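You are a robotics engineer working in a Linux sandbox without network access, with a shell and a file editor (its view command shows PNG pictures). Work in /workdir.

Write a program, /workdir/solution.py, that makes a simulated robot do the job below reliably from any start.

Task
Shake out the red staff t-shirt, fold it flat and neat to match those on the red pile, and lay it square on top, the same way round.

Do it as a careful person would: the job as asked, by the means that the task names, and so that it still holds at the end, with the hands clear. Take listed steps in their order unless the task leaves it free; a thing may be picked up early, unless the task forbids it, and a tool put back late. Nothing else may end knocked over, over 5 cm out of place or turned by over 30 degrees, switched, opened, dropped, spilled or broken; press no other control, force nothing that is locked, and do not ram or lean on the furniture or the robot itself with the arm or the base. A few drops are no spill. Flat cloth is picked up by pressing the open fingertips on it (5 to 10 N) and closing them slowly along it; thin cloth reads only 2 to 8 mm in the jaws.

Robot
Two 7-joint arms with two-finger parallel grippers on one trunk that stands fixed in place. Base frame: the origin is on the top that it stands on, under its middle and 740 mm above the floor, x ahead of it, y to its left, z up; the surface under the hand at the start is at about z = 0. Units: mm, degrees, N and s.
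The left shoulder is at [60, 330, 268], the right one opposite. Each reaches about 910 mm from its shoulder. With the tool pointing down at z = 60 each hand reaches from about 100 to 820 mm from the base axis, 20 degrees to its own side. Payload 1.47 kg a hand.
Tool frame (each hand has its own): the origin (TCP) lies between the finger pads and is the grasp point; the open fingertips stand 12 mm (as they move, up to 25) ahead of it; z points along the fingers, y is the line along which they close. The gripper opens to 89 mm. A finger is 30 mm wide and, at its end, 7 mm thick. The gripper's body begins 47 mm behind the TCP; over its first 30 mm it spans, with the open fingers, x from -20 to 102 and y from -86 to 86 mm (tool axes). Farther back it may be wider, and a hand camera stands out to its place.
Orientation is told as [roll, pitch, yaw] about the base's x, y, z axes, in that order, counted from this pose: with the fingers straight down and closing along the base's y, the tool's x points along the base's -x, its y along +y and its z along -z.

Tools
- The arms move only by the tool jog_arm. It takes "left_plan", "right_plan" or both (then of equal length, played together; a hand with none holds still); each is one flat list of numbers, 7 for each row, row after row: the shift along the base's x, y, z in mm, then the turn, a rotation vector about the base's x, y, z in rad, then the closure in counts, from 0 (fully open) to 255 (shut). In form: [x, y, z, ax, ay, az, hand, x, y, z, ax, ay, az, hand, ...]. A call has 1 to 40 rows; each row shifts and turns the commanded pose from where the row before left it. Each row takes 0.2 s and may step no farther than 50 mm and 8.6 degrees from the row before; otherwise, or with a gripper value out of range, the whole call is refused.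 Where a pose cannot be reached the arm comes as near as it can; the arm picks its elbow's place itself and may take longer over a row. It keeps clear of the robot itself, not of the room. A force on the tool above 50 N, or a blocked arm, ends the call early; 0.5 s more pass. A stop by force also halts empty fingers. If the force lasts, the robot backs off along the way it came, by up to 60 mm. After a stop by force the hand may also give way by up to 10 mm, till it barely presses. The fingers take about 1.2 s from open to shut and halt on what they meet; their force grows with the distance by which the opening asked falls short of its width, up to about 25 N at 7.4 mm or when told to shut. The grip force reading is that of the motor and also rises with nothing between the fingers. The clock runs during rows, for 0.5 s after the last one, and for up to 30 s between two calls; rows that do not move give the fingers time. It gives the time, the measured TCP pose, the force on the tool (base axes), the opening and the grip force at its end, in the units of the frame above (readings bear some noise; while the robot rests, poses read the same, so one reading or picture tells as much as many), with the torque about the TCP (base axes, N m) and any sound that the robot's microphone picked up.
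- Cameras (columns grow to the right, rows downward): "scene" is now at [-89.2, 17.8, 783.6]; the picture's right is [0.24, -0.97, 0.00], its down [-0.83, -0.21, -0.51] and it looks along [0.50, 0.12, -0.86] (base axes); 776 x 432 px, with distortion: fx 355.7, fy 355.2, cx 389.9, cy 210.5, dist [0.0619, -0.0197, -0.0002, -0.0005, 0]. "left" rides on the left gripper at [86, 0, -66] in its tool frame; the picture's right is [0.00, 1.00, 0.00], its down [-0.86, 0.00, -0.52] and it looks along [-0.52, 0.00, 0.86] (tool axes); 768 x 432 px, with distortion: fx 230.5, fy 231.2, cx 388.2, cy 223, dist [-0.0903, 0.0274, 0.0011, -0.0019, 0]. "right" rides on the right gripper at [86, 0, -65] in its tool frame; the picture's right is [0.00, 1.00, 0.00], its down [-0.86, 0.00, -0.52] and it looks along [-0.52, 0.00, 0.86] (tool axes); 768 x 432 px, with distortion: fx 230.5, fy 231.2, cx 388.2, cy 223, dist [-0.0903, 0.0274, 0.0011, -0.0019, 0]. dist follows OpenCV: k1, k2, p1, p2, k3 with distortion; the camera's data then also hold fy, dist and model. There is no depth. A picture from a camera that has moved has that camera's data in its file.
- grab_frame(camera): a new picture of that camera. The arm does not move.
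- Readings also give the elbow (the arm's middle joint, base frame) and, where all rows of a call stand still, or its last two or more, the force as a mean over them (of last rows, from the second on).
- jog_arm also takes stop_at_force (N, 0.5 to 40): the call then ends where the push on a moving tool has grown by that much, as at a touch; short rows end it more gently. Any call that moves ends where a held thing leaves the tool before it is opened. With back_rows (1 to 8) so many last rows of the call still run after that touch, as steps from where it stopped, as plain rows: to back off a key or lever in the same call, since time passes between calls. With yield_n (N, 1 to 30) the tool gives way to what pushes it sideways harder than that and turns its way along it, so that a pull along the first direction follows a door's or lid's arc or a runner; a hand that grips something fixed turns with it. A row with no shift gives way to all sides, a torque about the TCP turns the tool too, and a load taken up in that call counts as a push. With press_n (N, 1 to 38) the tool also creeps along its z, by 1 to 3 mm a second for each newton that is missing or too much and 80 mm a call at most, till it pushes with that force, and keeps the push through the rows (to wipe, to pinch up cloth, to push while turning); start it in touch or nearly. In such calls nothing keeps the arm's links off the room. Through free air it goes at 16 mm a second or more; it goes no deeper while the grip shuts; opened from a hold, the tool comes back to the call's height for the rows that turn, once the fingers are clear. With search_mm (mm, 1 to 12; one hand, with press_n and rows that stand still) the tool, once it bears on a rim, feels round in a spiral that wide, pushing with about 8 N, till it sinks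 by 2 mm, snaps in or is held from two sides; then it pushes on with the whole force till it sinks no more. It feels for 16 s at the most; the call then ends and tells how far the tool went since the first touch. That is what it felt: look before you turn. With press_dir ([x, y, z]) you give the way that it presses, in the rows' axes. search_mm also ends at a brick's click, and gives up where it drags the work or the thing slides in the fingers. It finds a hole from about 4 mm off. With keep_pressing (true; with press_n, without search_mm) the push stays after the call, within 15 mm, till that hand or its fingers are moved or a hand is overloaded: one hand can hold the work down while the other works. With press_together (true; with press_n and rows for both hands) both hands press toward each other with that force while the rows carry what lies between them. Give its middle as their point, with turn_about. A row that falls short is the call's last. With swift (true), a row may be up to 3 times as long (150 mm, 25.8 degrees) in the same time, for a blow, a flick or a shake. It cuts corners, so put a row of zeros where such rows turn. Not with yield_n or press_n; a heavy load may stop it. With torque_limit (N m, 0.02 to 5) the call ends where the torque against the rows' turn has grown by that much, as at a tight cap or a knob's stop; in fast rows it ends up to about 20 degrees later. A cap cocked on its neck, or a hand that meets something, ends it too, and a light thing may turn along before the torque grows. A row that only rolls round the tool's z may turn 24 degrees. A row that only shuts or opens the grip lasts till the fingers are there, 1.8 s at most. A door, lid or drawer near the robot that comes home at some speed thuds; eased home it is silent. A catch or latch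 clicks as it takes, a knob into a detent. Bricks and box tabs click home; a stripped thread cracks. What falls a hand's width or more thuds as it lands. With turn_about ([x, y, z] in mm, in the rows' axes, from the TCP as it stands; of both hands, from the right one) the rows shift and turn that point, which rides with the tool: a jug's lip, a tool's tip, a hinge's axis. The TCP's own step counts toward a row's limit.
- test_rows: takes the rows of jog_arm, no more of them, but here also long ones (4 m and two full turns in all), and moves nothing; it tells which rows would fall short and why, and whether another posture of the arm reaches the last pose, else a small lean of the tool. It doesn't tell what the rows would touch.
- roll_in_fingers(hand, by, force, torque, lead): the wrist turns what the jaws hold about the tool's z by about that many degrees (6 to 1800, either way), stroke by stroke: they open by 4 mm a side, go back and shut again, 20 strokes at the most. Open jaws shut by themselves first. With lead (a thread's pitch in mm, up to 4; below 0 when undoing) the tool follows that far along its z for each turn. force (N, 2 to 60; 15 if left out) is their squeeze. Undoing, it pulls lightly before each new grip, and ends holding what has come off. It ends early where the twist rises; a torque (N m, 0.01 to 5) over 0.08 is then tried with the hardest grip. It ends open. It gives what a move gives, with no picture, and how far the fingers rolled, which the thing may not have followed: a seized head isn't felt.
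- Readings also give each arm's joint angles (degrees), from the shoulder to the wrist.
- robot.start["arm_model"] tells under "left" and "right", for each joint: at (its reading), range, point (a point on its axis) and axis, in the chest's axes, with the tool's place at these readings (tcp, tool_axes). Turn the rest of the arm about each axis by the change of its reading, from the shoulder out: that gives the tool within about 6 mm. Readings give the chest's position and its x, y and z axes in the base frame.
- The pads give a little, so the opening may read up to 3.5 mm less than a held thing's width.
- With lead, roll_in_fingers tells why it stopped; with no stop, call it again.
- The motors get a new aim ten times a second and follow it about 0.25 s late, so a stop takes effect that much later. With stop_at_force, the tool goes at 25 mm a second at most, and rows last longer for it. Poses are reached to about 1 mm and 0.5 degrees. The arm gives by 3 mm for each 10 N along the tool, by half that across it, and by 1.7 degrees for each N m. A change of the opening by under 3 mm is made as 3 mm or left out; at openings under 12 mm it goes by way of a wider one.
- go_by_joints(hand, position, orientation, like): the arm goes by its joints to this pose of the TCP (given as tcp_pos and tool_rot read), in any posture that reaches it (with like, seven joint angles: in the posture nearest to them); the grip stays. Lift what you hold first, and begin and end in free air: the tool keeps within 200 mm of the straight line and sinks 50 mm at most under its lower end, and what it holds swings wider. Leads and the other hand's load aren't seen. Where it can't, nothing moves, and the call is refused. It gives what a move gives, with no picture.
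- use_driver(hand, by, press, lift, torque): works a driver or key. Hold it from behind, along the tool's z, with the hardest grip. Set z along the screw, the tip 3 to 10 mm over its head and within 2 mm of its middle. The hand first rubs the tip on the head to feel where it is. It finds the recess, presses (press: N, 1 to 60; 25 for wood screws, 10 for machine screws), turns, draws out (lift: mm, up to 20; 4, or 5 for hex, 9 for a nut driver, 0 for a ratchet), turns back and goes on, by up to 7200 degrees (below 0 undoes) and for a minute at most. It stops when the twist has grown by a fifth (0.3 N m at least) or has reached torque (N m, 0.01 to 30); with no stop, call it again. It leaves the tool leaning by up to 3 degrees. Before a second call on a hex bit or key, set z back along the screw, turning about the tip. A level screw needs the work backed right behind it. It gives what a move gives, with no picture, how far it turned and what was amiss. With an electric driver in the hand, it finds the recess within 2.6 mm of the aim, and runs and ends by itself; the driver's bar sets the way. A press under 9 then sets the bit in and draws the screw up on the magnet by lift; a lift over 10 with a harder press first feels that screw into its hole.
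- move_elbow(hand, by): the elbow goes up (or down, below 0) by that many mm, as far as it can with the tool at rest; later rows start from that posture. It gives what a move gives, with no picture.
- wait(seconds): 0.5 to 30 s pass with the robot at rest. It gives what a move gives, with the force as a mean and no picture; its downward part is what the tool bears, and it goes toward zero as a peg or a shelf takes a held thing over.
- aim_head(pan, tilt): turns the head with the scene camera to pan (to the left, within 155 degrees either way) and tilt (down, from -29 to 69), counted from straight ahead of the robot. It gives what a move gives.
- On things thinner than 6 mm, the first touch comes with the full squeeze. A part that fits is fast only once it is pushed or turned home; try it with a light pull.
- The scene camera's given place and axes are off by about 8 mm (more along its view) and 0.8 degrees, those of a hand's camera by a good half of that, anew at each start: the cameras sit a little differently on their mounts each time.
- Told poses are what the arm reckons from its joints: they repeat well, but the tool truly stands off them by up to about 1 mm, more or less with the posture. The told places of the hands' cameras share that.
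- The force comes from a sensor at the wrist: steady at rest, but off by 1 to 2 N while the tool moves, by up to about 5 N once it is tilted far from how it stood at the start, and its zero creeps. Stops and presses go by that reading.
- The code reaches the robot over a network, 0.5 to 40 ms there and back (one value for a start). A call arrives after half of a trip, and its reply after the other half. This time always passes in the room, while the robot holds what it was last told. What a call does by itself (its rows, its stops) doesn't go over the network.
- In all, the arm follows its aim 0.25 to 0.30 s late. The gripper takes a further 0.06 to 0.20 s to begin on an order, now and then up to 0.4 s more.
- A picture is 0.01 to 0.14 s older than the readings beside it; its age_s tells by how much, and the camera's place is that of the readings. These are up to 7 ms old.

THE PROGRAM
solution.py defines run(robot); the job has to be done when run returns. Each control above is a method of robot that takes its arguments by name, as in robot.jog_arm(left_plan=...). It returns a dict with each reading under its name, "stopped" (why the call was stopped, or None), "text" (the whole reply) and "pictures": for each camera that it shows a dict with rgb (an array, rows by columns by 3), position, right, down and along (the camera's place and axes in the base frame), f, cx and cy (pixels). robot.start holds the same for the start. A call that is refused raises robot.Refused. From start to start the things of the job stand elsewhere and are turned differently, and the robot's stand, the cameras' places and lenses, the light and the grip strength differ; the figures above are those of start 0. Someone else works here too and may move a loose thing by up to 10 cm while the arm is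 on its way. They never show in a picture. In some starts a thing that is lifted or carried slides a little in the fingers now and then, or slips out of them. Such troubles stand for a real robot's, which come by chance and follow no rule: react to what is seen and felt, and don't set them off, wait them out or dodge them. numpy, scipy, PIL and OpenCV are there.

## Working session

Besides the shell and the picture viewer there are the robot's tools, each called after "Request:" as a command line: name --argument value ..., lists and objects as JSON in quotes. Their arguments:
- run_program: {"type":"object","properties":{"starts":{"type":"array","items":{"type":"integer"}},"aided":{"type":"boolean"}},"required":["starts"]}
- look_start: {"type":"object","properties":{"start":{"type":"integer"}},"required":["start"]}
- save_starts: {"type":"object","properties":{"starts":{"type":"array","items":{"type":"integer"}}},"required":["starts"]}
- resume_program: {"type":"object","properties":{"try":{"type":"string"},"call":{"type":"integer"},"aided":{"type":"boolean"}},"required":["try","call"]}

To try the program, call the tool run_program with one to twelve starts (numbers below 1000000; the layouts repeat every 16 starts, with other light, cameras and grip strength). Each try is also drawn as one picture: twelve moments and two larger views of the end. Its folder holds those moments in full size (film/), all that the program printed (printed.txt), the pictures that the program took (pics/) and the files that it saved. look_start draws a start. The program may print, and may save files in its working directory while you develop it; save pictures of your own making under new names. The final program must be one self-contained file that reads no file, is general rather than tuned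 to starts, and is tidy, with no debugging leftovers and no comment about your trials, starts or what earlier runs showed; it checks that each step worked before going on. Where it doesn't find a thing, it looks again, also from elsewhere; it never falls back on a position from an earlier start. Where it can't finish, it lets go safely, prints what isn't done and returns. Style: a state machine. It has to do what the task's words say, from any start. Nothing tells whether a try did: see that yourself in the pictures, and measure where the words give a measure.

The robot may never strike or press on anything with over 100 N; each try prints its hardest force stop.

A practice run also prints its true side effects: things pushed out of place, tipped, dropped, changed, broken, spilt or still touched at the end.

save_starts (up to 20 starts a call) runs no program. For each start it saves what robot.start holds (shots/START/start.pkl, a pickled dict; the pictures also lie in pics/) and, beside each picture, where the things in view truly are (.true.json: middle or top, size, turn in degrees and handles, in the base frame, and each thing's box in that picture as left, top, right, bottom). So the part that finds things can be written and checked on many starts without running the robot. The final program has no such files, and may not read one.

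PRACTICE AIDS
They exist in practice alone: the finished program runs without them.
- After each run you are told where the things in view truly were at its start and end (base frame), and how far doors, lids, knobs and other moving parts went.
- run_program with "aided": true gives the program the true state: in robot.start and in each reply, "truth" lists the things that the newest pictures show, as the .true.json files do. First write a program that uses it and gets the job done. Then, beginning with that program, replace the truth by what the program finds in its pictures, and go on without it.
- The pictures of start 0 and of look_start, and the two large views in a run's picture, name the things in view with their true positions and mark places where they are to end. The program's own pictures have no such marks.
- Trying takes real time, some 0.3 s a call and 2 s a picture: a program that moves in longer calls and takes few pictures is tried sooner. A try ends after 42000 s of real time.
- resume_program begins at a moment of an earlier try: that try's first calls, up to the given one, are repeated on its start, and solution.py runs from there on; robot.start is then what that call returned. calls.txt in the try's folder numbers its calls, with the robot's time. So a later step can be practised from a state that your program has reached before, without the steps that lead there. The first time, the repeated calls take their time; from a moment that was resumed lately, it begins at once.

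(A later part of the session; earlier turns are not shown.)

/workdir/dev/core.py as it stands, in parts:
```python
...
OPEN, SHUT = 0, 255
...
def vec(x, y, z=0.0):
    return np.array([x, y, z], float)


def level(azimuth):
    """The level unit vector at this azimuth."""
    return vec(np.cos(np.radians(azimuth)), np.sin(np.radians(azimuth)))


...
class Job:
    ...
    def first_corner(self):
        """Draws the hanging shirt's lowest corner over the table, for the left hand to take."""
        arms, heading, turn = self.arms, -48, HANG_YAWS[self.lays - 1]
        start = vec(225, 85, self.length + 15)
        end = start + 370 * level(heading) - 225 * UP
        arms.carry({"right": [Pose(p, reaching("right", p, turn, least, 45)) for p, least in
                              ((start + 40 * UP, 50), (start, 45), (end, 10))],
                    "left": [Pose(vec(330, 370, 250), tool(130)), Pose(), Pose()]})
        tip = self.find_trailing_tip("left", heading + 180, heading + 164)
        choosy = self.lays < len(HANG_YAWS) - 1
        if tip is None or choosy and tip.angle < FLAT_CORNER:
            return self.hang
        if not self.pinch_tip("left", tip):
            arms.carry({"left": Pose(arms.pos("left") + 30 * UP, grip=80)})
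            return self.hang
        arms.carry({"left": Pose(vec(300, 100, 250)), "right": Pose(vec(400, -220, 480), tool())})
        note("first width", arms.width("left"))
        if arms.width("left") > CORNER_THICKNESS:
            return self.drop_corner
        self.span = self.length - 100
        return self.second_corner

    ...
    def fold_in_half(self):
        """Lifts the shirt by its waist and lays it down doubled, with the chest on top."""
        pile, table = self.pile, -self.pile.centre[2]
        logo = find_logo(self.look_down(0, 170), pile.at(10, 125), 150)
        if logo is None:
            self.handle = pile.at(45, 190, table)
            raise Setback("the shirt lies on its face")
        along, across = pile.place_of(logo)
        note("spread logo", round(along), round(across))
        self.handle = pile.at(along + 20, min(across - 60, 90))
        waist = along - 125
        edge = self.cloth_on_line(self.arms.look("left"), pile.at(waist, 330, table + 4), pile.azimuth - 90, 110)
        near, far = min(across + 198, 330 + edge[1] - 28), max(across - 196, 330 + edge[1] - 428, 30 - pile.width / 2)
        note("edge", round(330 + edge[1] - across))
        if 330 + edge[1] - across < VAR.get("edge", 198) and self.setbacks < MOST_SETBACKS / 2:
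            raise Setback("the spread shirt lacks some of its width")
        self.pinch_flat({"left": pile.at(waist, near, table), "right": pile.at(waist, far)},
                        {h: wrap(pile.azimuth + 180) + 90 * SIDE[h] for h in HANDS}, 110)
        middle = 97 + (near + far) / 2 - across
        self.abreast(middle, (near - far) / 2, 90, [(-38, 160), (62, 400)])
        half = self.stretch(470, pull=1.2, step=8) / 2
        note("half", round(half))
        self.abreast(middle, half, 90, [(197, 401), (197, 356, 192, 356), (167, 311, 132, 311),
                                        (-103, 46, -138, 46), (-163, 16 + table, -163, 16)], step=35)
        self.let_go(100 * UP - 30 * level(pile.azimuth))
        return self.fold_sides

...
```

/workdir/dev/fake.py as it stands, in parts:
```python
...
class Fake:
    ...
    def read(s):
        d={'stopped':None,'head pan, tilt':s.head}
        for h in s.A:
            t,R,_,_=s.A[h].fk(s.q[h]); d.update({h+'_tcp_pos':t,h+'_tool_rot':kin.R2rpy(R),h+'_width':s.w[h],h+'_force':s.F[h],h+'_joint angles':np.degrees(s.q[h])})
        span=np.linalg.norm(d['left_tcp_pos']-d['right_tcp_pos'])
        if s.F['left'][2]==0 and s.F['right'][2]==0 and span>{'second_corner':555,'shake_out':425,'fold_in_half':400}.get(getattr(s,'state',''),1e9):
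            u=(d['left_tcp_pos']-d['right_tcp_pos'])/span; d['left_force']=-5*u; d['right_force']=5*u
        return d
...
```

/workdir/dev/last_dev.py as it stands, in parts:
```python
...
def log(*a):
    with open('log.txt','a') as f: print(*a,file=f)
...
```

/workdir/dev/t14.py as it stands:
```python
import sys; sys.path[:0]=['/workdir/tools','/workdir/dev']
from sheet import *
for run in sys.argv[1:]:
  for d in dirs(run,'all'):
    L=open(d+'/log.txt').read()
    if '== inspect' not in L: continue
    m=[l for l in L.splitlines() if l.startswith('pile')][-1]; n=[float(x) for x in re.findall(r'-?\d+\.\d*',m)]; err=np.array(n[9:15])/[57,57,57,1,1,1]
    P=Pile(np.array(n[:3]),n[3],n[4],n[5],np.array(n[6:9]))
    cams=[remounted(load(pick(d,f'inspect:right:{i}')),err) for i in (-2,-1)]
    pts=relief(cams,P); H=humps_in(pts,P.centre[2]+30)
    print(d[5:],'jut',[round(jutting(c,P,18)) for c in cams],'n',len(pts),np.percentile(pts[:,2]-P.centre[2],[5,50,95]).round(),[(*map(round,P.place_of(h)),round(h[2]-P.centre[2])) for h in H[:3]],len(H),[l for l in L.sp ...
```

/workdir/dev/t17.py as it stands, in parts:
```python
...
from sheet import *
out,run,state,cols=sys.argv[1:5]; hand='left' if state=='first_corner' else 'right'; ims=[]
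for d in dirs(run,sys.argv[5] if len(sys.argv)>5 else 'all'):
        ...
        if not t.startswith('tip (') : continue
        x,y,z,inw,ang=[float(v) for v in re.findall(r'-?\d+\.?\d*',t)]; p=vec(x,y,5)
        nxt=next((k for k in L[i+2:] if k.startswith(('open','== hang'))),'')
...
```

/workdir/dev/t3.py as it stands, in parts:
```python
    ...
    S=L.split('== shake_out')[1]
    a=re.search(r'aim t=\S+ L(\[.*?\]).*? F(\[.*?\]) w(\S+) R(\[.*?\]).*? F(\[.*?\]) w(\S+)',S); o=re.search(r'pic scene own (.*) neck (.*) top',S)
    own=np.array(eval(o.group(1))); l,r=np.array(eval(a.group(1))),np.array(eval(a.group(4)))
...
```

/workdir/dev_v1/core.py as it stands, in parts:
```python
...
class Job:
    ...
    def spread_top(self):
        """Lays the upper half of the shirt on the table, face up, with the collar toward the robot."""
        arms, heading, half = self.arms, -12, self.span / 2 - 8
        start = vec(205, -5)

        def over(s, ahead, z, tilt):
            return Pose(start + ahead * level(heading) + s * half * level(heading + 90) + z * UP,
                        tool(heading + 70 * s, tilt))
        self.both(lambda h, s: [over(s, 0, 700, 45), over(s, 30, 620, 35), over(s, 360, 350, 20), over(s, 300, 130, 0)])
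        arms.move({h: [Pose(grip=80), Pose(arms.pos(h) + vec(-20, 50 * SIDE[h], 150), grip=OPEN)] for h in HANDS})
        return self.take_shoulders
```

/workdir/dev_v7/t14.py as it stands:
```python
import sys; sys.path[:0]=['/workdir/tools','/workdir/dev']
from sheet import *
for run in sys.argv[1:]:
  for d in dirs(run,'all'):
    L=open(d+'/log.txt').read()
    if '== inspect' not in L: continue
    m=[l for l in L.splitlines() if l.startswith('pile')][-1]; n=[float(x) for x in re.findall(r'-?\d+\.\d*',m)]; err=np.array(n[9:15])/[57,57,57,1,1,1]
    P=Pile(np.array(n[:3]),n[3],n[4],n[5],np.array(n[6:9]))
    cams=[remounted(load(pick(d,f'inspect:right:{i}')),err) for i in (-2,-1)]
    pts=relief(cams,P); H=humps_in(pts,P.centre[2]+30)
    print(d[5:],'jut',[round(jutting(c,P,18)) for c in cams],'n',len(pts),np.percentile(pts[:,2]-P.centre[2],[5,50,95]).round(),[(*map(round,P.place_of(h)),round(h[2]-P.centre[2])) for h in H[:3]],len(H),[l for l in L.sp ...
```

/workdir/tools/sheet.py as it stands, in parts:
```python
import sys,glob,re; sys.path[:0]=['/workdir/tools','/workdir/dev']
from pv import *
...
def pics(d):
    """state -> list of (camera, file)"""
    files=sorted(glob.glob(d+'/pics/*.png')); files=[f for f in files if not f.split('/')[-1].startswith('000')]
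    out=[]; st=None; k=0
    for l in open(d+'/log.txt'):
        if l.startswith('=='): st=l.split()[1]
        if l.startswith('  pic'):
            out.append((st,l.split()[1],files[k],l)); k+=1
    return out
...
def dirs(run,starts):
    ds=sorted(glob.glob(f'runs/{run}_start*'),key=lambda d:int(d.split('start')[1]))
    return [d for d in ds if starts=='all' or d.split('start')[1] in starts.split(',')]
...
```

View /workdir/viz/a.png

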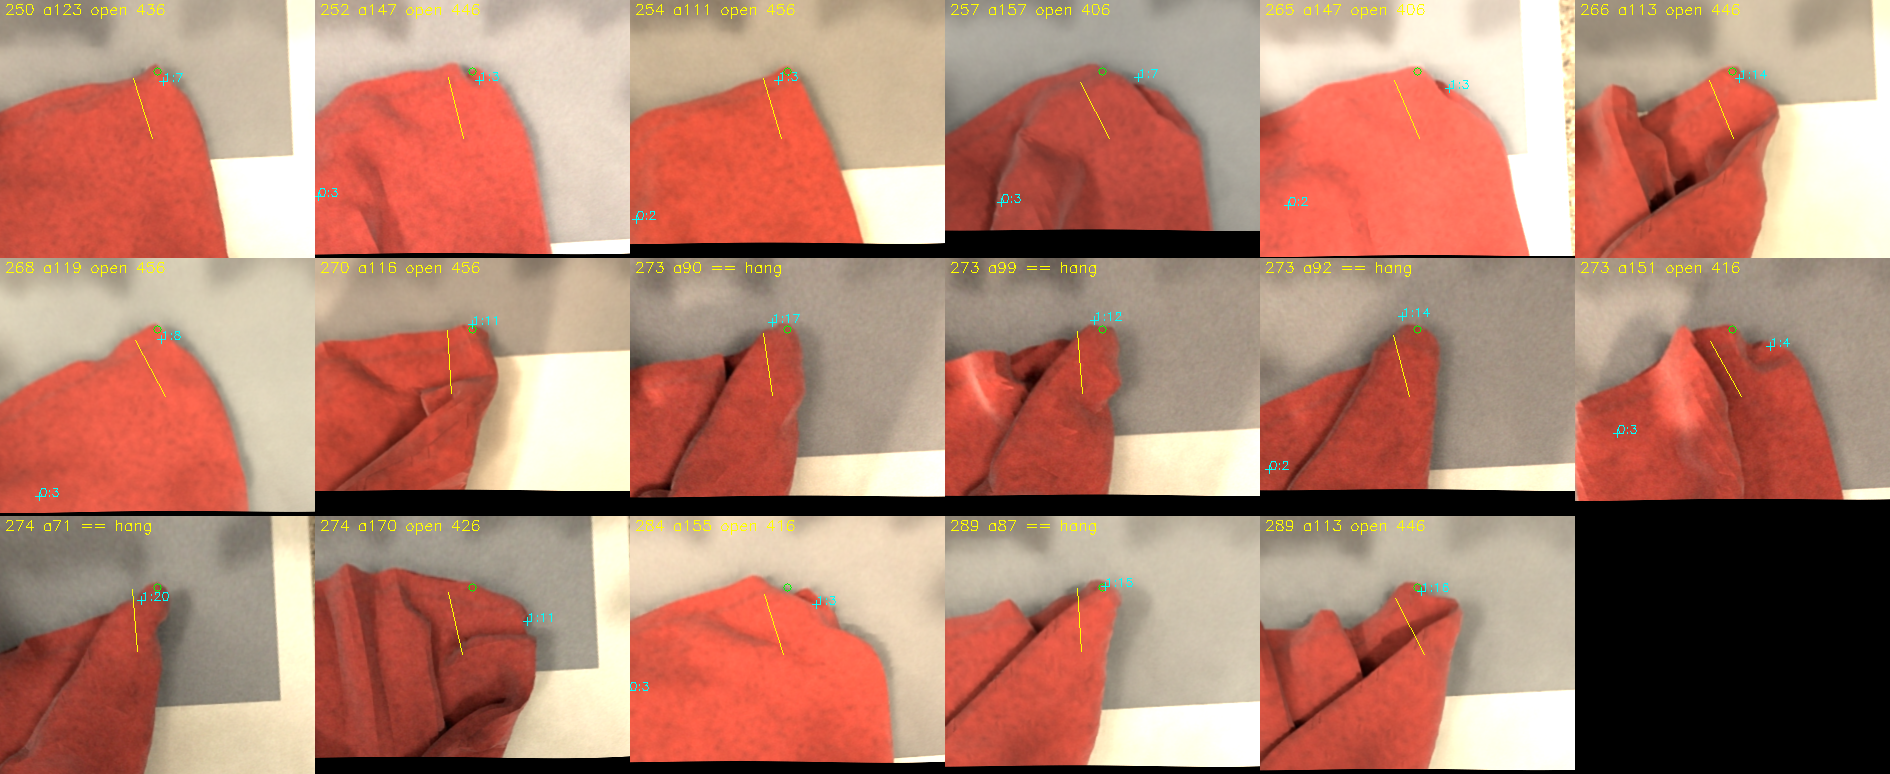

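View /workdir/viz/b.png

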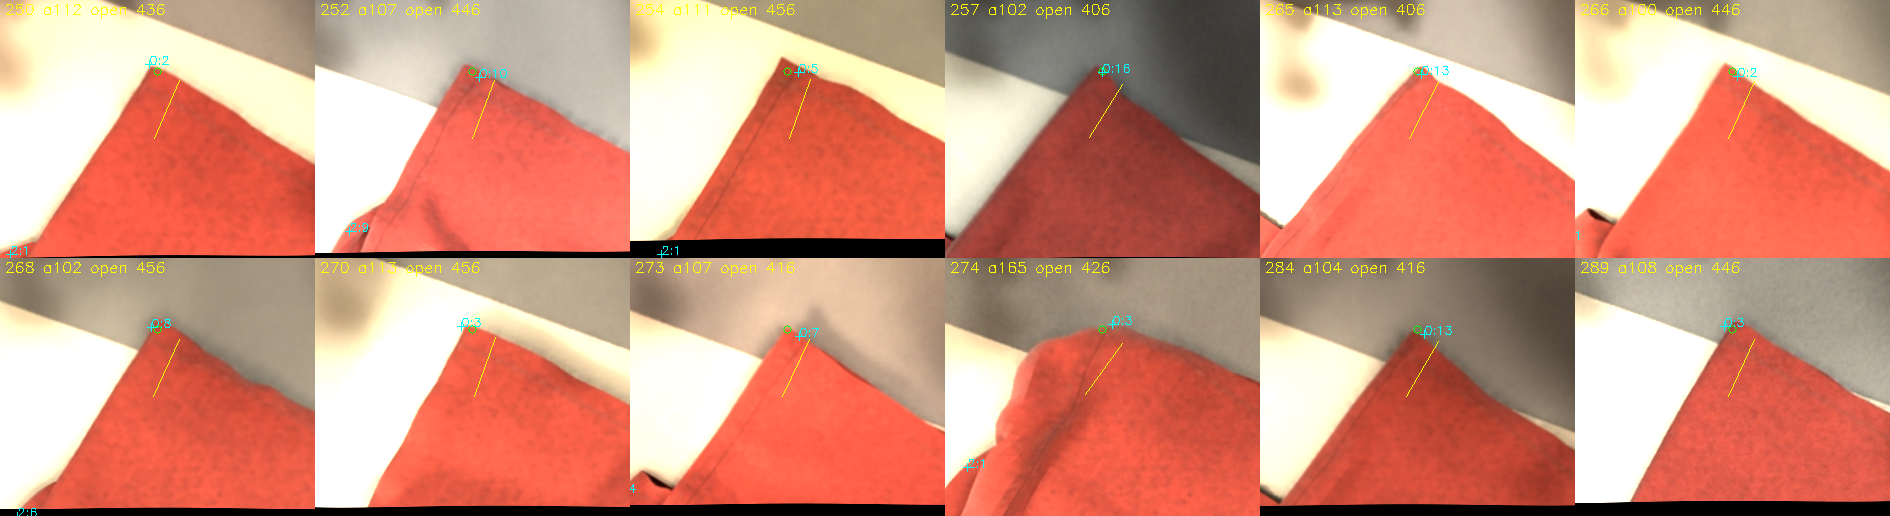

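```bash
cd /workdir && cat > dev/t18.py <<'E'
"""per pass: which true corner each tip was, and how far off"""
import sys; sys.path[:0]=['/workdir/tools','/workdir/dev']
from sheet import *
rows=[]
for run in sys.argv[2:]:
  for d in dirs(run,'all'):
    L=open(d+'/log.txt').read().splitlines(); o=d[5:].replace('_start','/'); st=None; own=None; kind='grab'
    for l in L:
        if l.startswith('=='):
            st=l.split()[1]
            if st in('take_shoulder','take_up','grab'): o+='\n   '+st[:7]+':'; kind=st
        m=re.search(r'own (.*) neck (.*) top',l)
        if m: own=np.array(eval(m.group(1)),float); neck=np.array(eval(m.group(2)),float)
        if l.startswith('hang'): o+=f' | h{l.split()[-1]}'+(str((800-own[:,2]).astype(int).tolist()).replace(' ','') if o.endswith(':') else '')
        if l.startswith('tip (') and own is not None:
            v=[float(v) for v in re.findall(r'-?\d+\.?\d*',l)]
            if len(v)<5: continue
            x,y,z,inw,ang=v; D=own-vec(x,y,5); k=np.linalg.norm(D,axis=1).argmin(); sd=1 if st=='first_corner' else -1
            s=D[k]@level(inw+90*sd); o+=f' {"L" if sd>0 else "R"}{k}:a{ang:.0f},s{s:.0f},i{D[k]@level(inw):.0f}'
            if sd>0 and k==1: rows.append((ang,s,D[k]@level(inw),kind=='grab'))
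        if l.startswith('first width'): o+=' w'+l.split()[-1]
        if l.startswith('curtain'): o+=' c'+l.split()[1]+'/'+l.split()[-1].strip(')')
        if l.startswith('open'): o+=' OPEN '+l[5:]
        if l.startswith(('spread logo','edge')): o+=' '+l.replace('spread ','')
        if l.startswith('setback') and 'forced' not in l and 'smooth' not in l: o+=' !'+l[8:30]
    if sys.argv[1]=='v': print(o)
R=np.array(rows)
for g in (1,0):
  for a,b in ((0,95),(95,104),(104,115),(115,125),(125,135),(135,145),(145,155),(155,165),(165,200)):
    r=R[(R[:,0]>=a)&(R[:,0]<b)&(R[:,3]==g)]
    if len(r): print(g,a,b,len(r),'s',np.sort(r[:,1]).round().astype(int),'i',np.median(r[:,2]).round())
E
python dev/t18.py q 028 030 040 042; python dev/t18.py v 040 | head -50 | cut -c1-330
```

```text
1 0 95 14 s [-13 -11  -6  -6  -5  -5  -5  -3  -3  -2   0   1   1   3] i 5.0
1 95 104 8 s [-16 -10  -8  -8  -4   0   5   6] i 6.0
1 104 115 8 s [-16  -4  -2  -1   3   6   8   9] i 3.0
1 115 125 6 s [-6 -1 -1  1  4  6] i 5.0
1 125 135 5 s [ 1  2  6  7 17] i 5.0
1 135 145 3 s [-3 -1  7] i 7.0
1 145 155 6 s [-2 -2 -1  7 25 28] i 6.0
1 155 165 4 s [ 3 23 25 26] i 3.0
1 165 200 1 s [45] i 8.0
0 0 95 2 s [-5  2] i 14.0
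0 95 104 15 s [-5 -2 -1  1  3  3  3  4  5  6  6  7  9 11 14] i 8.0
0 104 115 13 s [-7 -5 -5 -4 -1  1  2  4  7  9 18 36 41] i 4.0
0 115 125 7 s [-26 -20  -3   1   2  20  32] i 26.0
0 125 135 4 s [-38  -1  12  56] i 32.0
0 165 200 2 s [-84  56] i 31.0
040/220
   grab: | h524[498,548,363,257] L1:a125,s7,i5 w4.8 c534/393 R0:a110,s4,i-3 OPEN 446 1.0 True logo 37 146 edge 230
   take_sh: | h701[625,702,443,261] L1:a118,s1,i9 w4.4 c651/354 R0:a110,s4,i1 OPEN 456 1.0 True logo 53 126 edge 220
   take_sh: | h737[662,730,446,282] L1:a117,s-26,i51 w3.2 c627/262 | h740 L1:a181,s-84,i46 w4.4 c650/298 R0:a107,s-131,i197 OPEN 386 0.93 False logo None
040/224
   grab: | h527[486,548,388,246] L1:a90,s-6,i1 | h530 L1:a87,s-5,i-0 | h554 L1:a89,s-0,i4 w6.8 | h545 L1:a115,s1,i4 w4.0 c535/372 R0:a109,s2,i-7 OPEN 446 1.0 True logo 54 135 edge 232
   take_sh: | h692[627,699,443,255] L1:a114,s-1,i3 w5.2 c622/326 R0:a116,s-4,i3 OPEN 416 1.0 True logo 53 129 edge 223
   take_sh: | h731[657,731,459,266] !the shirt slipped out 
   grab: | h737[719,608,209,466] L0:a139,s-18,i24 w4.9 c667/231 | h740 L0:a145,s-24,i35 w3.6 c690/229 | h740 L0:a111,s-42,i81 w3.2 c670/246 R1:a110,s-66,i50 OPEN 376 1.0 False logo None
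040/225
   grab: | h542[495,554,388,249] L1:a78,s-6,i14 | h542 L1:a81,s-5,i13 | h572 L1:a96,s-8,i7 w4.0 c562/366 R0:a116,s3,i-3 OPEN 426 1.0 True logo 62 136 edge 208
   take_sh: | h701[629,699,446,253] L1:a98,s6,i9 | h722 L1:a95,s3,i10 | h710 L1:a105,s-5,i10 w3.3 c680/294 R0:a149,s7,i58 OPEN 386 1.0 True !the shirt lies on its 
   take_sh: | h539[501,433,184,422] L0:a93,s43,i55 | h542 L3:a117,s-19,i30 w5.3 c432/156 | h533 L0:a106,s29,i34 w3.6 c503/178 !no corner hangs down b | h536 L0:a100,s-6,i52 w4.0 c506/301 R3:a114,s1,i57 OPEN 506 0.92 False c486/407 R1:a170,s-110,i66 OPEN 406 0.85 False !the shirt would not ha
040/226
   grab: | h524[486,549,382,243] L1:a90,s1,i12 | h524 L1:a86,s3,i-1 | h551 L1:a101,s6,i-2 w3.6 c521/389 R0:a106,s3,i-6 OPEN 406 1.0 True logo 44 143 edge 203
   take_sh: | h689[613,703,458,231] L1:a104,s7,i-1 w3.6 c619/366 R0:a110,s0,i-1 OPEN 446 1.0 True logo 66 119 edge 234
   take_sh: | h725[663,719,418,284] L1:a124,s20,i27 w4.0 c695/310 R0:a151,s5,i23 OPEN 356 1.0 True logo [56. 76.]
040/227
   grab: | h527[488,551,387,247] L1:a103,s5,i3 | h527 L1:a110,s-2,i2 w4.8 c537/367 R0:a105,s2,i-8 OPEN 436 1.0 True logo 45 143 edge 229
   take_sh: | h698[622,709,454,242] L1:a100,s4,i1 | h716 L1:a98,s1,i8 | h695 L1:a101,s-2,i9 !a hand did not get whe | h740 L1:a95,s-1,i30 w4.4 c650/296 R0:a123,s-11,i7 OPEN 396 1.0 True logo 74 69 edge 263
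   take_sh: !the shoulder could not
   grab: | h473[367,23,79,466] L3:a112,s-26,i18 w4.8 c403/86 | h491 L3:a92,s-16,i23 | h659 L0:a137,s-7,i18 w6.1 | h689 L0:a164,s30,i21 w3.6 c599/341 R3:a135,s20,i76 OPEN 456 0.9 False c436/423 R1:a108,s-58,i48 OPEN 356 0.97 False logo None
040/228
   grab: | h524[492,548,389,250] L1:a86,s-3,i8 | h527 L1:a88,s-2,i6 | h551 L1:a82,s-3,i6 w4.3 c541/371 R0:a106,s1,i-1 OPEN 416 1.0 True logo 48 124 edge 210
   take_sh: | h701[633,706,435,255] L1:a120,s2,i-1 w6.0 | h710 L1:a109,s4,i-5 w4.1 c640/362 R0:a102,s1,i0 OPEN 456 1.0 True logo 37 130 edge 226
   take_sh: | h707[662,704,414,280] L1:a122,s-3,i-2 w4.3 c697/264 | h740 L1:a182,s56,i15 w2.9 c690/252 | h740 L1:a124,s-20,i32 w4.1 c690/283 R0:a121,s-2,i9 OPEN 386 1.0 True logo [64. 66.]
040/234
   grab: | h536[490,551,373,250] L1:a148,s-2,i1 w4.0 c546/399 R0:a103,s0,i0 OPEN 456 1.0 True logo 51 141 edge 217
   take_sh: | h707[623,704,439,257] L1:a108,s-4,i-4 w4.4 c617/383 R0:a108,s2,i-0 OPEN 466 1.0 True logo 42 137 edge 212
   take_sh: | h737[675,726,430,283] L1:a102,s14,i18 | h740 L1:a114,s-7,i26 w3.6 c690/375 R0:a121,s-32,i19 OPEN 446 0.99 True logo [35. 87.]
040/241
   grab: | h542[496,554,385,251] L1:a95,s-4,i4 | h542 L1:a141,s-3,i-3 w4.8 c552/372 R0:a106,s4,i-2 OPEN 436 1.0 True logo 40 119 edge 224
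   take_sh: | h701[615,709,468,233] L1:a103,s5,i-4 | h716 L1:a103,s9,i-8 | h704 L1:a101,s7,i-5 w4.0 c654/334 R0:a129,s-3,i27 OPEN 416 1.0 True logo 59 110 edge 218
   take_sh: | h740[659,733,456,267] L1:a104,s36,i32 | h740 L1:a106,s41,i33 w4.4 c710/284 R0:a143,s7,i34 OPEN 356 1.0 True logo None
040/242
   grab: | h539[488,548,376,256] L1:a160,s3,i5 w5.1 c509/355 R0:a98,s0,i3 OPEN 416 1.0 True logo 43 148 edge 219
   take_sh: | h698[610,694,445,237] L1:a96,s3,i0 | h710 L1:a105,s-5,i4 w3.6 c620/332 R0:a131,s-6,i17 OPEN 416 1.0 True logo 60 96 edge 235
   take_sh: | h713[651,718,427,274] L1:a126,s-1,i6 w2.7 c663/372 R0:a109,s-18,i26 OPEN 446 1.0 True logo [ 77. 132.]
040/245
   grab: | h533[488,551,365,252] L1:a164,s25,i-1 w4.3 c523/326 R0:a103,s0,i0 OPEN 416 1.0 True logo 40 124 edge 241
   take_sh: | h692[608,689,437,239] L1:a101,s6,i-5 | h689 L1:a127,s12,i17 w4.1 c599/297 R0:a113,s-9,i27 OPEN 386 1.0 True logo 63 117 edge 228
   take_sh: | h701[658,705,415,271] L1:a113,s18,i8 w6.1 | h734 L1:a85,s-5,i22 | h740 L1:a113,s9,i22 w4.1 c670/331 R0:a115,s-12,i8 OPEN 416 1.0 True logo [ 54. 100.]
040/246
   grab: | h533[493,548,380,248] L1:a127,s2,i6 w3.3 c563/375 R0:a103,s4,i-2 OPEN 446 1.0 True logo 49 127 edge 237
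   take_sh: | h695[631,693,430,261] L1:a109,s2,i3 w4.8 c665/362 R0:a105,s-3,i7 OPEN 466 1.0 True logo 57 126 edge 217
   take_sh: | h740[656,733,453,265] L1:a130,s56,i48 w4.8 c670/270 | h740 L1:a130,s-38,i110 w4.4 c670/299 R0:a105,s-105,i137 OPEN 396 0.98 False logo None
040/249
   grab: | h539[487,551,376,247] L1:a98,s-0,i13 | h545 L1:a97,s-10,i13 | h566 L1:a107,s-16,i9 w4.9 c556/322 R0:a112,s-3,i0 OPEN 416 1.0 True logo 60 118 edge 215
   take_sh: | h707[624,704,446,249] L1:a102,s3,i3 | h722 L1:a93,s2,i6 | h692 L1:a95,s-5,i10 w3.2 c622/302 R0:a128,s-6,i83 OPEN 366 1.0 True logo 72 67 edge 236
   take_sh: | h716[655,710,423,269] L1:a113,s1,i4 w6.1 | h719 L1:a97,s11,i21 | h740 L1:a118,s32,i26 w4.1 c670/295 R0:a134,s0,i25 OPEN 356 1.0 False logo [48. 61.]
```

```bash
cd /workdir && python dev/t14.py 042 | cut -c1-150; python dev/t18.py v 028 030 | grep grab: | cut -c1-260; python tools/sheet.py viz/b.png 6 45 0.55 240,290,110 042 all fold_sides:right:0
```

```text
042_start250 jut [15, 9] n 28093 [18. 30. 36.] [(-121, -84, 38), (-55, -57, 36), (-145, 105, 36)] 9 [1. 6.] [11. 16.] [14, 0, 9] logo [22. -8.] collar
042_start252 jut [6, 12] n 25900 [18. 26. 30.] [(-122, -88, 32)] 1 [-0.  4.] [11.  9.] [8, 3, 14] logo [19. -3.] collar [97. 10.] top [32]
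042_start254 jut [12, 4] n 26030 [20. 26. 32.] [(26, -24, 32), (-72, -66, 32), (35, 52, 32)] 6 [-0.  4.] [-1. 12.] [10, 1, 4] logo [25. -3.] collar [1
042_start257 jut [12, 12] n 25883 [20. 28. 34.] [(-127, -78, 36), (-55, -25, 32), (-48, 98, 32)] 5 [2. 7.] [12. 20.] [17, 9, 12] logo [19. -5.] collar
042_start265 jut [8, 4] n 25848 [18. 26. 32.] [(-143, -104, 34), (-104, 72, 32), (58, 42, 32)] 3 [3. 0.] [ 3. 20.] [10, 2, 4] logo [21.  8.] collar [1
042_start266 jut [9, 6] n 25627 [18. 24. 32.] [(-126, -62, 34), (-27, -1, 32)] 2 [0. 5.] [9. 2.] [5, 10, 6] logo [20. -5.] collar [103.  -6.] top [34]
042_start268 jut [9, 4] n 25900 [20. 28. 32.] [(-140, -71, 34)] 1 [-2.  9.] [9. 6.] [12, 15, 4] logo [17. -6.] collar [101. -10.] top [34]
042_start270 jut [8, 4] n 27571 [20. 30. 36.] [(-116, -69, 40), (-139, 104, 36), (32, 69, 34)] 8 [3. 4.] [11. 13.] [10, 12, 4] logo [18. -6.] collar [
042_start273 jut [8, 8] n 26549 [18. 28. 34.] [(-125, -95, 36), (-131, 85, 34), (66, 48, 32)] 6 [3. 3.] [ 9. 17.] [12, 6, 8] logo [22. -1.] collar [10
042_start274 jut [18, 21] n 25786 [18. 26. 32.] [(-52, -103, 36), (76, 74, 34), (-112, -108, 34)] 5 [8. 0.] [ 4. 28.] [14, 10, 21] logo [21.  0.] coll
042_start284 jut [9, 6] n 25140 [18. 26. 32.] [(-123, 83, 34), (-42, 79, 32), (66, -26, 32)] 5 [3. 3.] [ 2. 16.] [12, 0, 6] logo [21. -6.] collar [98.
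042_start289 jut [8, 9] n 26192 [18. 26. 34.] [(-107, -82, 34), (100, 107, 34), (-61, 92, 32)] 3 [-0.  6.] [4. 9.] [11, 5, 9] logo [20. -6.] collar [1
   grab: | h545[494,550,368,249] c555/304 OPEN 392 1.0 True logo 53 146 edge 203
   grab: | h545[491,553,376,249] c555/323 OPEN 408 1.0 True logo 72 132 edge 181
   grab: | h548[492,553,386,249] c578/340 OPEN 468 1.0 True logo 60 115 edge 225
   grab: | h545[488,555,392,245] c555/362 OPEN 428 1.0 True logo 52 139 edge 214
   grab: | h545[488,551,384,248] c575/347 OPEN 438 1.0 True logo 49 139 edge 226
   grab: | h548[493,551,369,251] c598/351 OPEN 468 1.0 True logo 39 116 edge 226
   grab: | h542[494,564,364,249] c572/341 OPEN 468 1.0 True logo 59 124 edge 234
   grab: | h545[489,555,384,247] c555/328 OPEN 428 1.0 True logo 43 172 edge 161
   grab: | h545[493,552,378,248] c575/323 OPEN 448 1.0 True logo 32 147 edge 223
   grab: | h551[491,554,378,250] c501/261 !the shirt slipped out 
   grab: | h548[497,555,376,254] c598/334 !the shirt slipped out 
   grab: | h539[488,551,383,252] c569/358 OPEN 438 1.0 True logo 36 152 edge 218
   grab: | h539[487,549,379,247] L1:a149,s-1,i4 w4.8 c569/370 R0:a103,s4,i-0 OPEN 456 1.0 True logo 44 129 edge 232
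   grab: | h530[498,553,386,251] L1:a123,s-6,i15 w4.9 c520/357 R0:a98,s2,i-0 OPEN 396 0.97 True logo 34 138 edge 192
   grab: | h539[485,547,387,242] L1:a96,s-16,i17 | h545 L1:a109,s-1,i-0 w4.3 c535/346 R0:a110,s1,i-6 OPEN 446 1.0 True logo 50 136 edge 229
   grab: | h548[490,552,387,249] L1:a125,s1,i-0 w3.1 c578/366 R0:a110,s-4,i2 OPEN 456 1.0 True logo 66 104 edge 244
   grab: | h536[490,552,378,246] L1:a145,s-2,i8 w4.8 c526/364 R0:a112,s3,i-7 OPEN 436 1.0 True logo 32 131 edge 219
   grab: | h533[489,550,388,245] L1:a123,s-1,i-7 w4.0 c543/365 R0:a112,s3,i-5 OPEN 446 1.0 True logo 48 134 edge 224
   grab: | h527[494,547,362,256] L1:a136,s7,i7 w3.9 c537/369 R0:a111,s-4,i4 OPEN 426 1.0 True logo 47 116 edge 217
   grab: | h533[486,549,365,247] L1:a110,s9,i25 w4.2 c543/342 R0:a113,s-6,i4 OPEN 436 1.0 True logo 37 116 edge 245
   grab: | h530[483,554,363,252] L1:a111,s8,i3 w4.4 c540/354 R0:a107,s-2,i3 OPEN 446 1.0 True logo 47 112 edge 228
   grab: | h554[494,559,375,256] L1:a127,s6,i4 w3.6 c564/347 R0:a115,s1,i3 OPEN 446 1.0 True logo 57 104 edge 242
   grab: | h533[482,547,372,248] L1:a133,s17,i14 w4.1 c523/343 R0:a107,s0,i3 OPEN 426 1.0 True logo 51 129 edge 217
   grab: | h545[483,553,378,251] L1:a137,s-1,i10 w4.8 c555/348 R0:a112,s3,i-5 OPEN 456 1.0 True logo 54 122 edge 236
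(530, 1920, 3)
```

View /workdir/runs/041_start257/film.png

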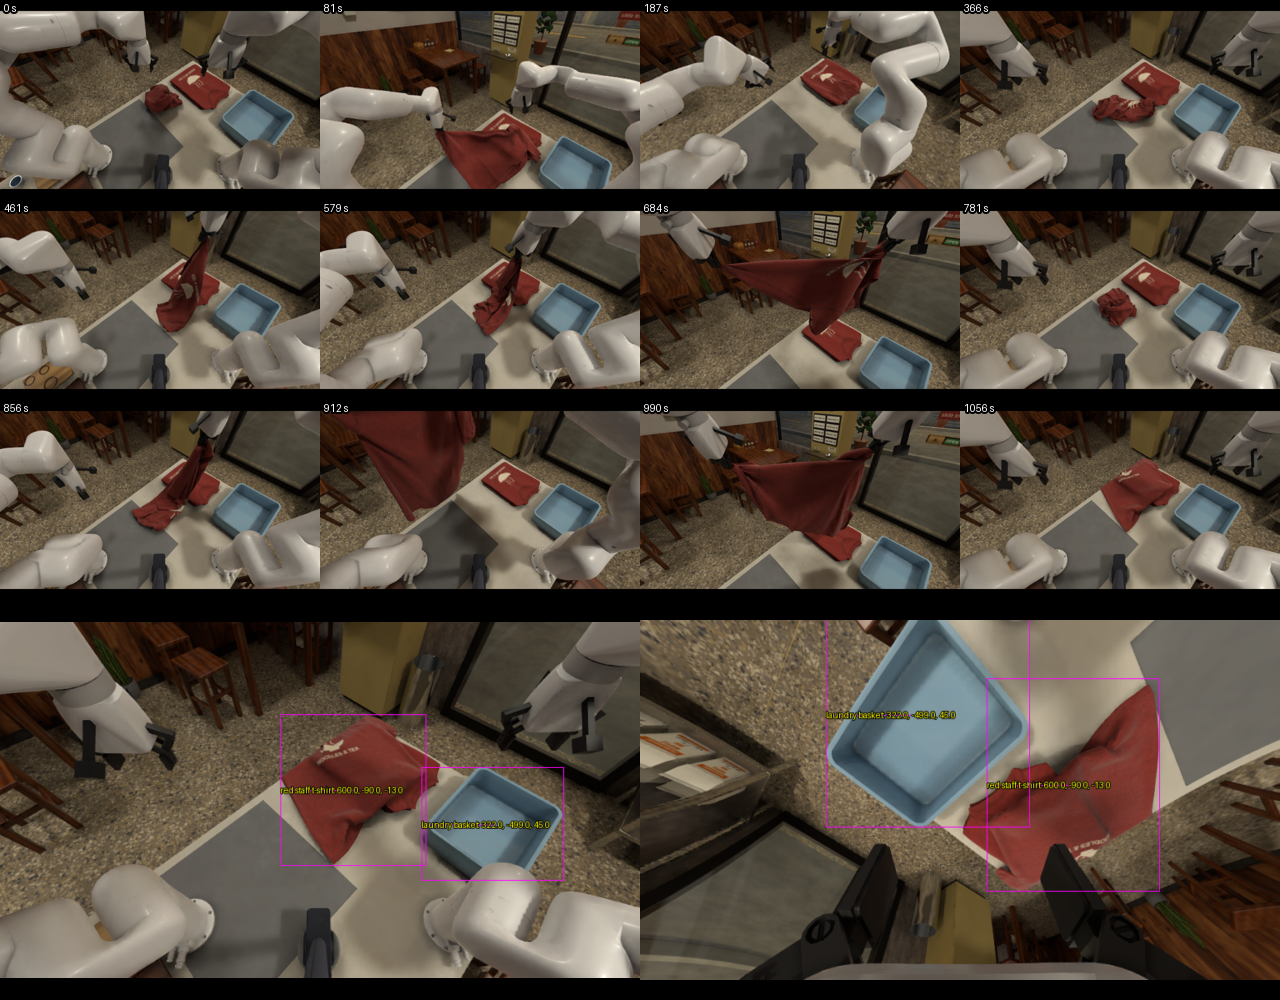

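```bash
cd /workdir && sed -i "s/if o.endswith(':') else ''/if o.endswith(':') or sys.argv[1]=='w' else ''/; s/if sys.argv\[1\]=='v': print(o)/if sys.argv[1] in 'vw': print(o)/" dev/t18.py && python dev/t18.py w 040 | grep "h740" | cut -c1-300; python - <<'E'
import re,glob,numpy as np
# truth in the curtain
for d in sorted(glob.glob('/workdir/runs/04[02]_start*')):
    L=open(d+'/log.txt').read().splitlines(); kind=''
    for i,l in enumerate(L):
        if l in('== grab','== take_shoulder'): kind+=l[3]
        if l.startswith('curtain') and kind in('g','gt'):
            m=re.search(r'own (.*) neck (.*) top',L[i-1]); 
            if not m: continue
            own=np.array(eval(m.group(1))); j=next(k for k in L[i::-1] if k.startswith(('jog','aim'))); P=re.findall(r'[LR](\[.*?\])\[.*?\] F(\[.*?\]) w([\d.]+)',j); a,g=[np.array(eval(p[0])) for p in P]
            print(d[-12:],kind,l.split()[1],l.split()[-1],'B',own[0]-a,'A',own[1]-a,'s2',own[2]-a,'s3',own[3]-a,P[0][1],P[1][2])
E
```

```text
   take_sh: | h737[662,730,446,282] L1:a117,s-26,i51 w3.2 c627/262 | h740[674,740,455,279] L1:a181,s-84,i46 w4.4 c650/298 R0:a107,s-131,i197 OPEN 386 0.93 False logo None
   grab: | h737[719,608,209,466] L0:a139,s-18,i24 w4.9 c667/231 | h740[721,631,213,480] L0:a145,s-24,i35 w3.6 c690/229 | h740[718,624,214,458] L0:a111,s-42,i81 w3.2 c670/246 R1:a110,s-66,i50 OPEN 376 1.0 False logo None
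   take_sh: | h698[622,709,454,242] L1:a100,s4,i1 | h716[633,711,454,245] L1:a98,s1,i8 | h695[616,704,466,240] L1:a101,s-2,i9 !a hand did not get whe | h740[629,716,454,248] L1:a95,s-1,i30 w4.4 c650/296 R0:a123,s-11,i7 OPEN 396 1.0 True logo 74 69 edge 263
   take_sh: | h707[662,704,414,280] L1:a122,s-3,i-2 w4.3 c697/264 | h740[666,711,402,282] L1:a182,s56,i15 w2.9 c690/252 | h740[666,727,419,277] L1:a124,s-20,i32 w4.1 c690/283 R0:a121,s-2,i9 OPEN 386 1.0 True logo [64. 66.]
   take_sh: | h737[675,726,430,283] L1:a102,s14,i18 | h740[677,727,430,282] L1:a114,s-7,i26 w3.6 c690/375 R0:a121,s-32,i19 OPEN 446 0.99 True logo [35. 87.]
   take_sh: | h740[659,733,456,267] L1:a104,s36,i32 | h740[655,736,459,272] L1:a106,s41,i33 w4.4 c710/284 R0:a143,s7,i34 OPEN 356 1.0 True logo None
   take_sh: | h701[658,705,415,271] L1:a113,s18,i8 w6.1 | h734[669,704,408,278] L1:a85,s-5,i22 | h740[664,718,433,273] L1:a113,s9,i22 w4.1 c670/331 R0:a115,s-12,i8 OPEN 416 1.0 True logo [ 54. 100.]
   take_sh: | h740[656,733,453,265] L1:a130,s56,i48 w4.8 c670/270 | h740[673,747,459,277] L1:a130,s-38,i110 w4.4 c670/299 R0:a105,s-105,i137 OPEN 396 0.98 False logo None
   take_sh: | h716[655,710,423,269] L1:a113,s1,i4 w6.1 | h719[666,710,417,283] L1:a97,s11,i21 | h740[660,724,439,279] L1:a118,s32,i26 w4.1 c670/295 R0:a134,s0,i25 OPEN 356 1.0 False logo [48. 61.]
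040_start220 g 534 393) B [ -31 -217 -361] A [ 10  14 -27] s2 [  41 -380 -319] s3 [  70 -600 -182] [-0.1, -1.5, -0.5] 6.5
040_start220 gt 651 354) B [  18 -228 -380] A [  7  12 -20] s2 [ -14 -371 -320] s3 [  33 -675 -203] [-0.4, -2.0, -1.1] 3.6
040_start224 g 535 372) B [ -26 -228 -367] A [  5  11 -18] s2 [  49 -392 -340] s3 [  61 -597 -189] [0.2, -1.7, -1.0] 4.9
040_start224 gt 622 326) B [  20 -209 -374] A [  9  14 -26] s2 [ -10 -198  -72] s3 [  37 -677 -183] [0.4, -1.7, -0.8] 3.2
040_start225 g 562 366) B [ -19 -246 -358] A [  4   7 -15] s2 [  47 -420 -336] s3 [  57 -620 -182] [0.0, -2.0, -0.6] 5.3
040_start225 gt 680 294) B [  52 -241 -370] A [  7   4 -20] s2 [  41 -298  -18] s3 [  51 -692 -198] [0.0, -2.1, -0.5] 2.6
040_start226 g 521 389) B [  -9 -231 -382] A [  4  21 -19] s2 [  51 -183 -153] s3 [  60 -570 -188] [-0.3, -1.8, -0.5] 5.3
040_start226 gt 619 366) B [  -1 -231 -373] A [  7  18 -23] s2 [  50 -259 -219] s3 [  44 -646 -156] [-0.3, -2.5, -0.5] 3.3
040_start227 g 537 367) B [ -18 -244 -378] A [  5   9 -16] s2 [  34 -387 -324] s3 [  56 -584 -183] [0.2, -2.3, -0.8] 6.3
040_start227 gt 650 296) B [  14 -178 -330] A [ 4 -9 -8] s2 [ 119 -338 -266] s3 [  12 -623 -192] [0.4, -1.9, -0.8] 3.1
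040_start228 g 541 371) B [ -31 -216 -354] A [ 2 13 -9] s2 [  48 -170  -91] s3 [  43 -595 -186] [-0.1, -1.7, 0.0] 5.3
040_start228 gt 640 362) B [  11 -221 -391] A [  7  17 -32] s2 [ 102 -303 -212] s3 [  94 -662 -181] [0.1, -1.7, -0.3] 2.9
040_start234 g 546 399) B [ -30 -240 -368] A [  8   7 -38] s2 [  44 -383 -319] s3 [  47 -600 -182] [-0.1, -1.8, 0.1] 6.0
040_start234 gt 617 383) B [  10 -223 -400] A [  9  17 -27] s2 [  69 -212 -147] s3 [  73 -656 -192] [-0.1, -1.7, -0.4] 2.8
040_start241 g 552 372) B [ -27 -225 -359] A [  9  12 -28] s2 [  37 -372 -314] s3 [  54 -596 -183] [-0.6, -2.5, -0.6] 6.0
040_start241 gt 654 334) B [  28 -213 -386] A [  6  27 -32] s2 [  39 -202  -36] s3 [  19 -446  -17] [-0.2, -1.5, -1.0] 2.8
040_start242 g 509 355) B [ -19 -201 -368] A [  7  21 -26] s2 [  59 -371 -333] s3 [  77 -562 -194] [0.2, -1.6, 0.1] 5.7
040_start242 gt 620 332) B [  20 -234 -385] A [  9  11 -24] s2 [  62 -235 -192] s3 [  46 -675 -167] [0.7, -1.7, 0.2] 3.3
040_start245 g 523 326) B [  -6 -209 -355] A [ 11  38 -32] s2 [  54 -392 -325] s3 [  49 -591 -186] [-0.2, -1.9, -0.2] 7.2
040_start245 gt 599 297) B [  34 -197 -364] A [ -2  23 -31] s2 [  50 -178  -59] s3 [  16 -414  -30] [-0.2, -1.5, -0.2] 3.2
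040_start246 g 563 375) B [ -28 -250 -355] A [  4  14 -14] s2 [  41 -412 -321] s3 [  49 -628 -175] [-0.2, -1.9, -0.4] 5.9
040_start246 gt 665 362) B [  14 -225 -402] A [  7   9 -22] s2 [ -26 -239  -35] s3 [  65 -697 -223] [0.1, -1.6, -0.2] 3.7
040_start249 g 556 322) B [  -5 -238 -357] A [  5  -1 -17] s2 [  59 -421 -325] s3 [  46 -614 -186] [-0.5, -1.9, -0.4] 6.4
040_start249 gt 622 302) B [  51 -226 -392] A [  4  -5 -12] s2 [  71 -218 -132] s3 [  19 -643 -177] [-0.3, -1.2, 0.4] 2.9
042_start250 g 526 400) B [ -39 -233 -371] A [  8  14 -26] s2 [  44 -386 -333] s3 [  74 -578 -196] [-0.2, -1.3, -0.4] 5.5
042_start252 g 552 347) B [  -9 -243 -361] A [  6  15 -38] s2 [  37 -387 -318] s3 [  35 -600 -185] [0.8, -2.8, 1.1] 6.4
042_start254 g 534 369) B [ -28 -259 -366] A [  8   7 -22] s2 [  45 -405 -317] s3 [  37 -600 -185] [-0.1, -1.8, -0.5] 6.1
042_start257 g 518 338) B [ -20 -179 -350] A [ -2  34 -31] s2 [  50 -382 -338] s3 [  31 -581 -185] [0.0, -1.3, -0.6] 6.8
042_start265 g 529 338) B [ -27 -206 -342] A [  0  25 -33] s2 [  55 -386 -327] s3 [  26 -593 -177] [0.2, -1.8, 0.0] 5.7
042_start266 g 546 372) B [ -28 -235 -357] A [-1 17 -2] s2 [  38 -234 -176] s3 [  65 -599 -176] [-0.1, -1.5, -0.5] 6.6
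042_start268 g 572 362) B [ -27 -256 -357] A [  8  12 -25] s2 [  42 -411 -310] s3 [  32 -633 -179] [-0.5, -2.2, -0.3] 6.4
042_start270 g 534 369) B [ -19 -248 -376] A [  8  16 -28] s2 [  41 -184 -106] s3 [  67 -575 -183] [-0.4, -2.1, 0.0] 6.8
042_start273 g 533 347) B [ -10 -199 -353] A [  8  30 -10] s2 [  53 -371 -330] s3 [  23 -589 -185] [0.1, -1.9, -0.3] 4.4
042_start274 g 552 309) B [   6 -233 -351] A [-11   5 -53] s2 [  37 -384 -315] s3 [  53 -598 -186] [0.0, -2.1, -0.3] 6.5
042_start284 g 523 373) B [ -24 -203 -362] A [ -4  26 -42] s2 [  54 -380 -330] s3 [  37 -586 -191] [0.1, -2.0, -0.2] 5.2
042_start289 g 526 387) B [ -12 -226 -378] A [  2  15 -12] s2 [  44 -187 -148] s3 [  66 -562 -189] [0.2, -1.4, -0.2] 5.9
```

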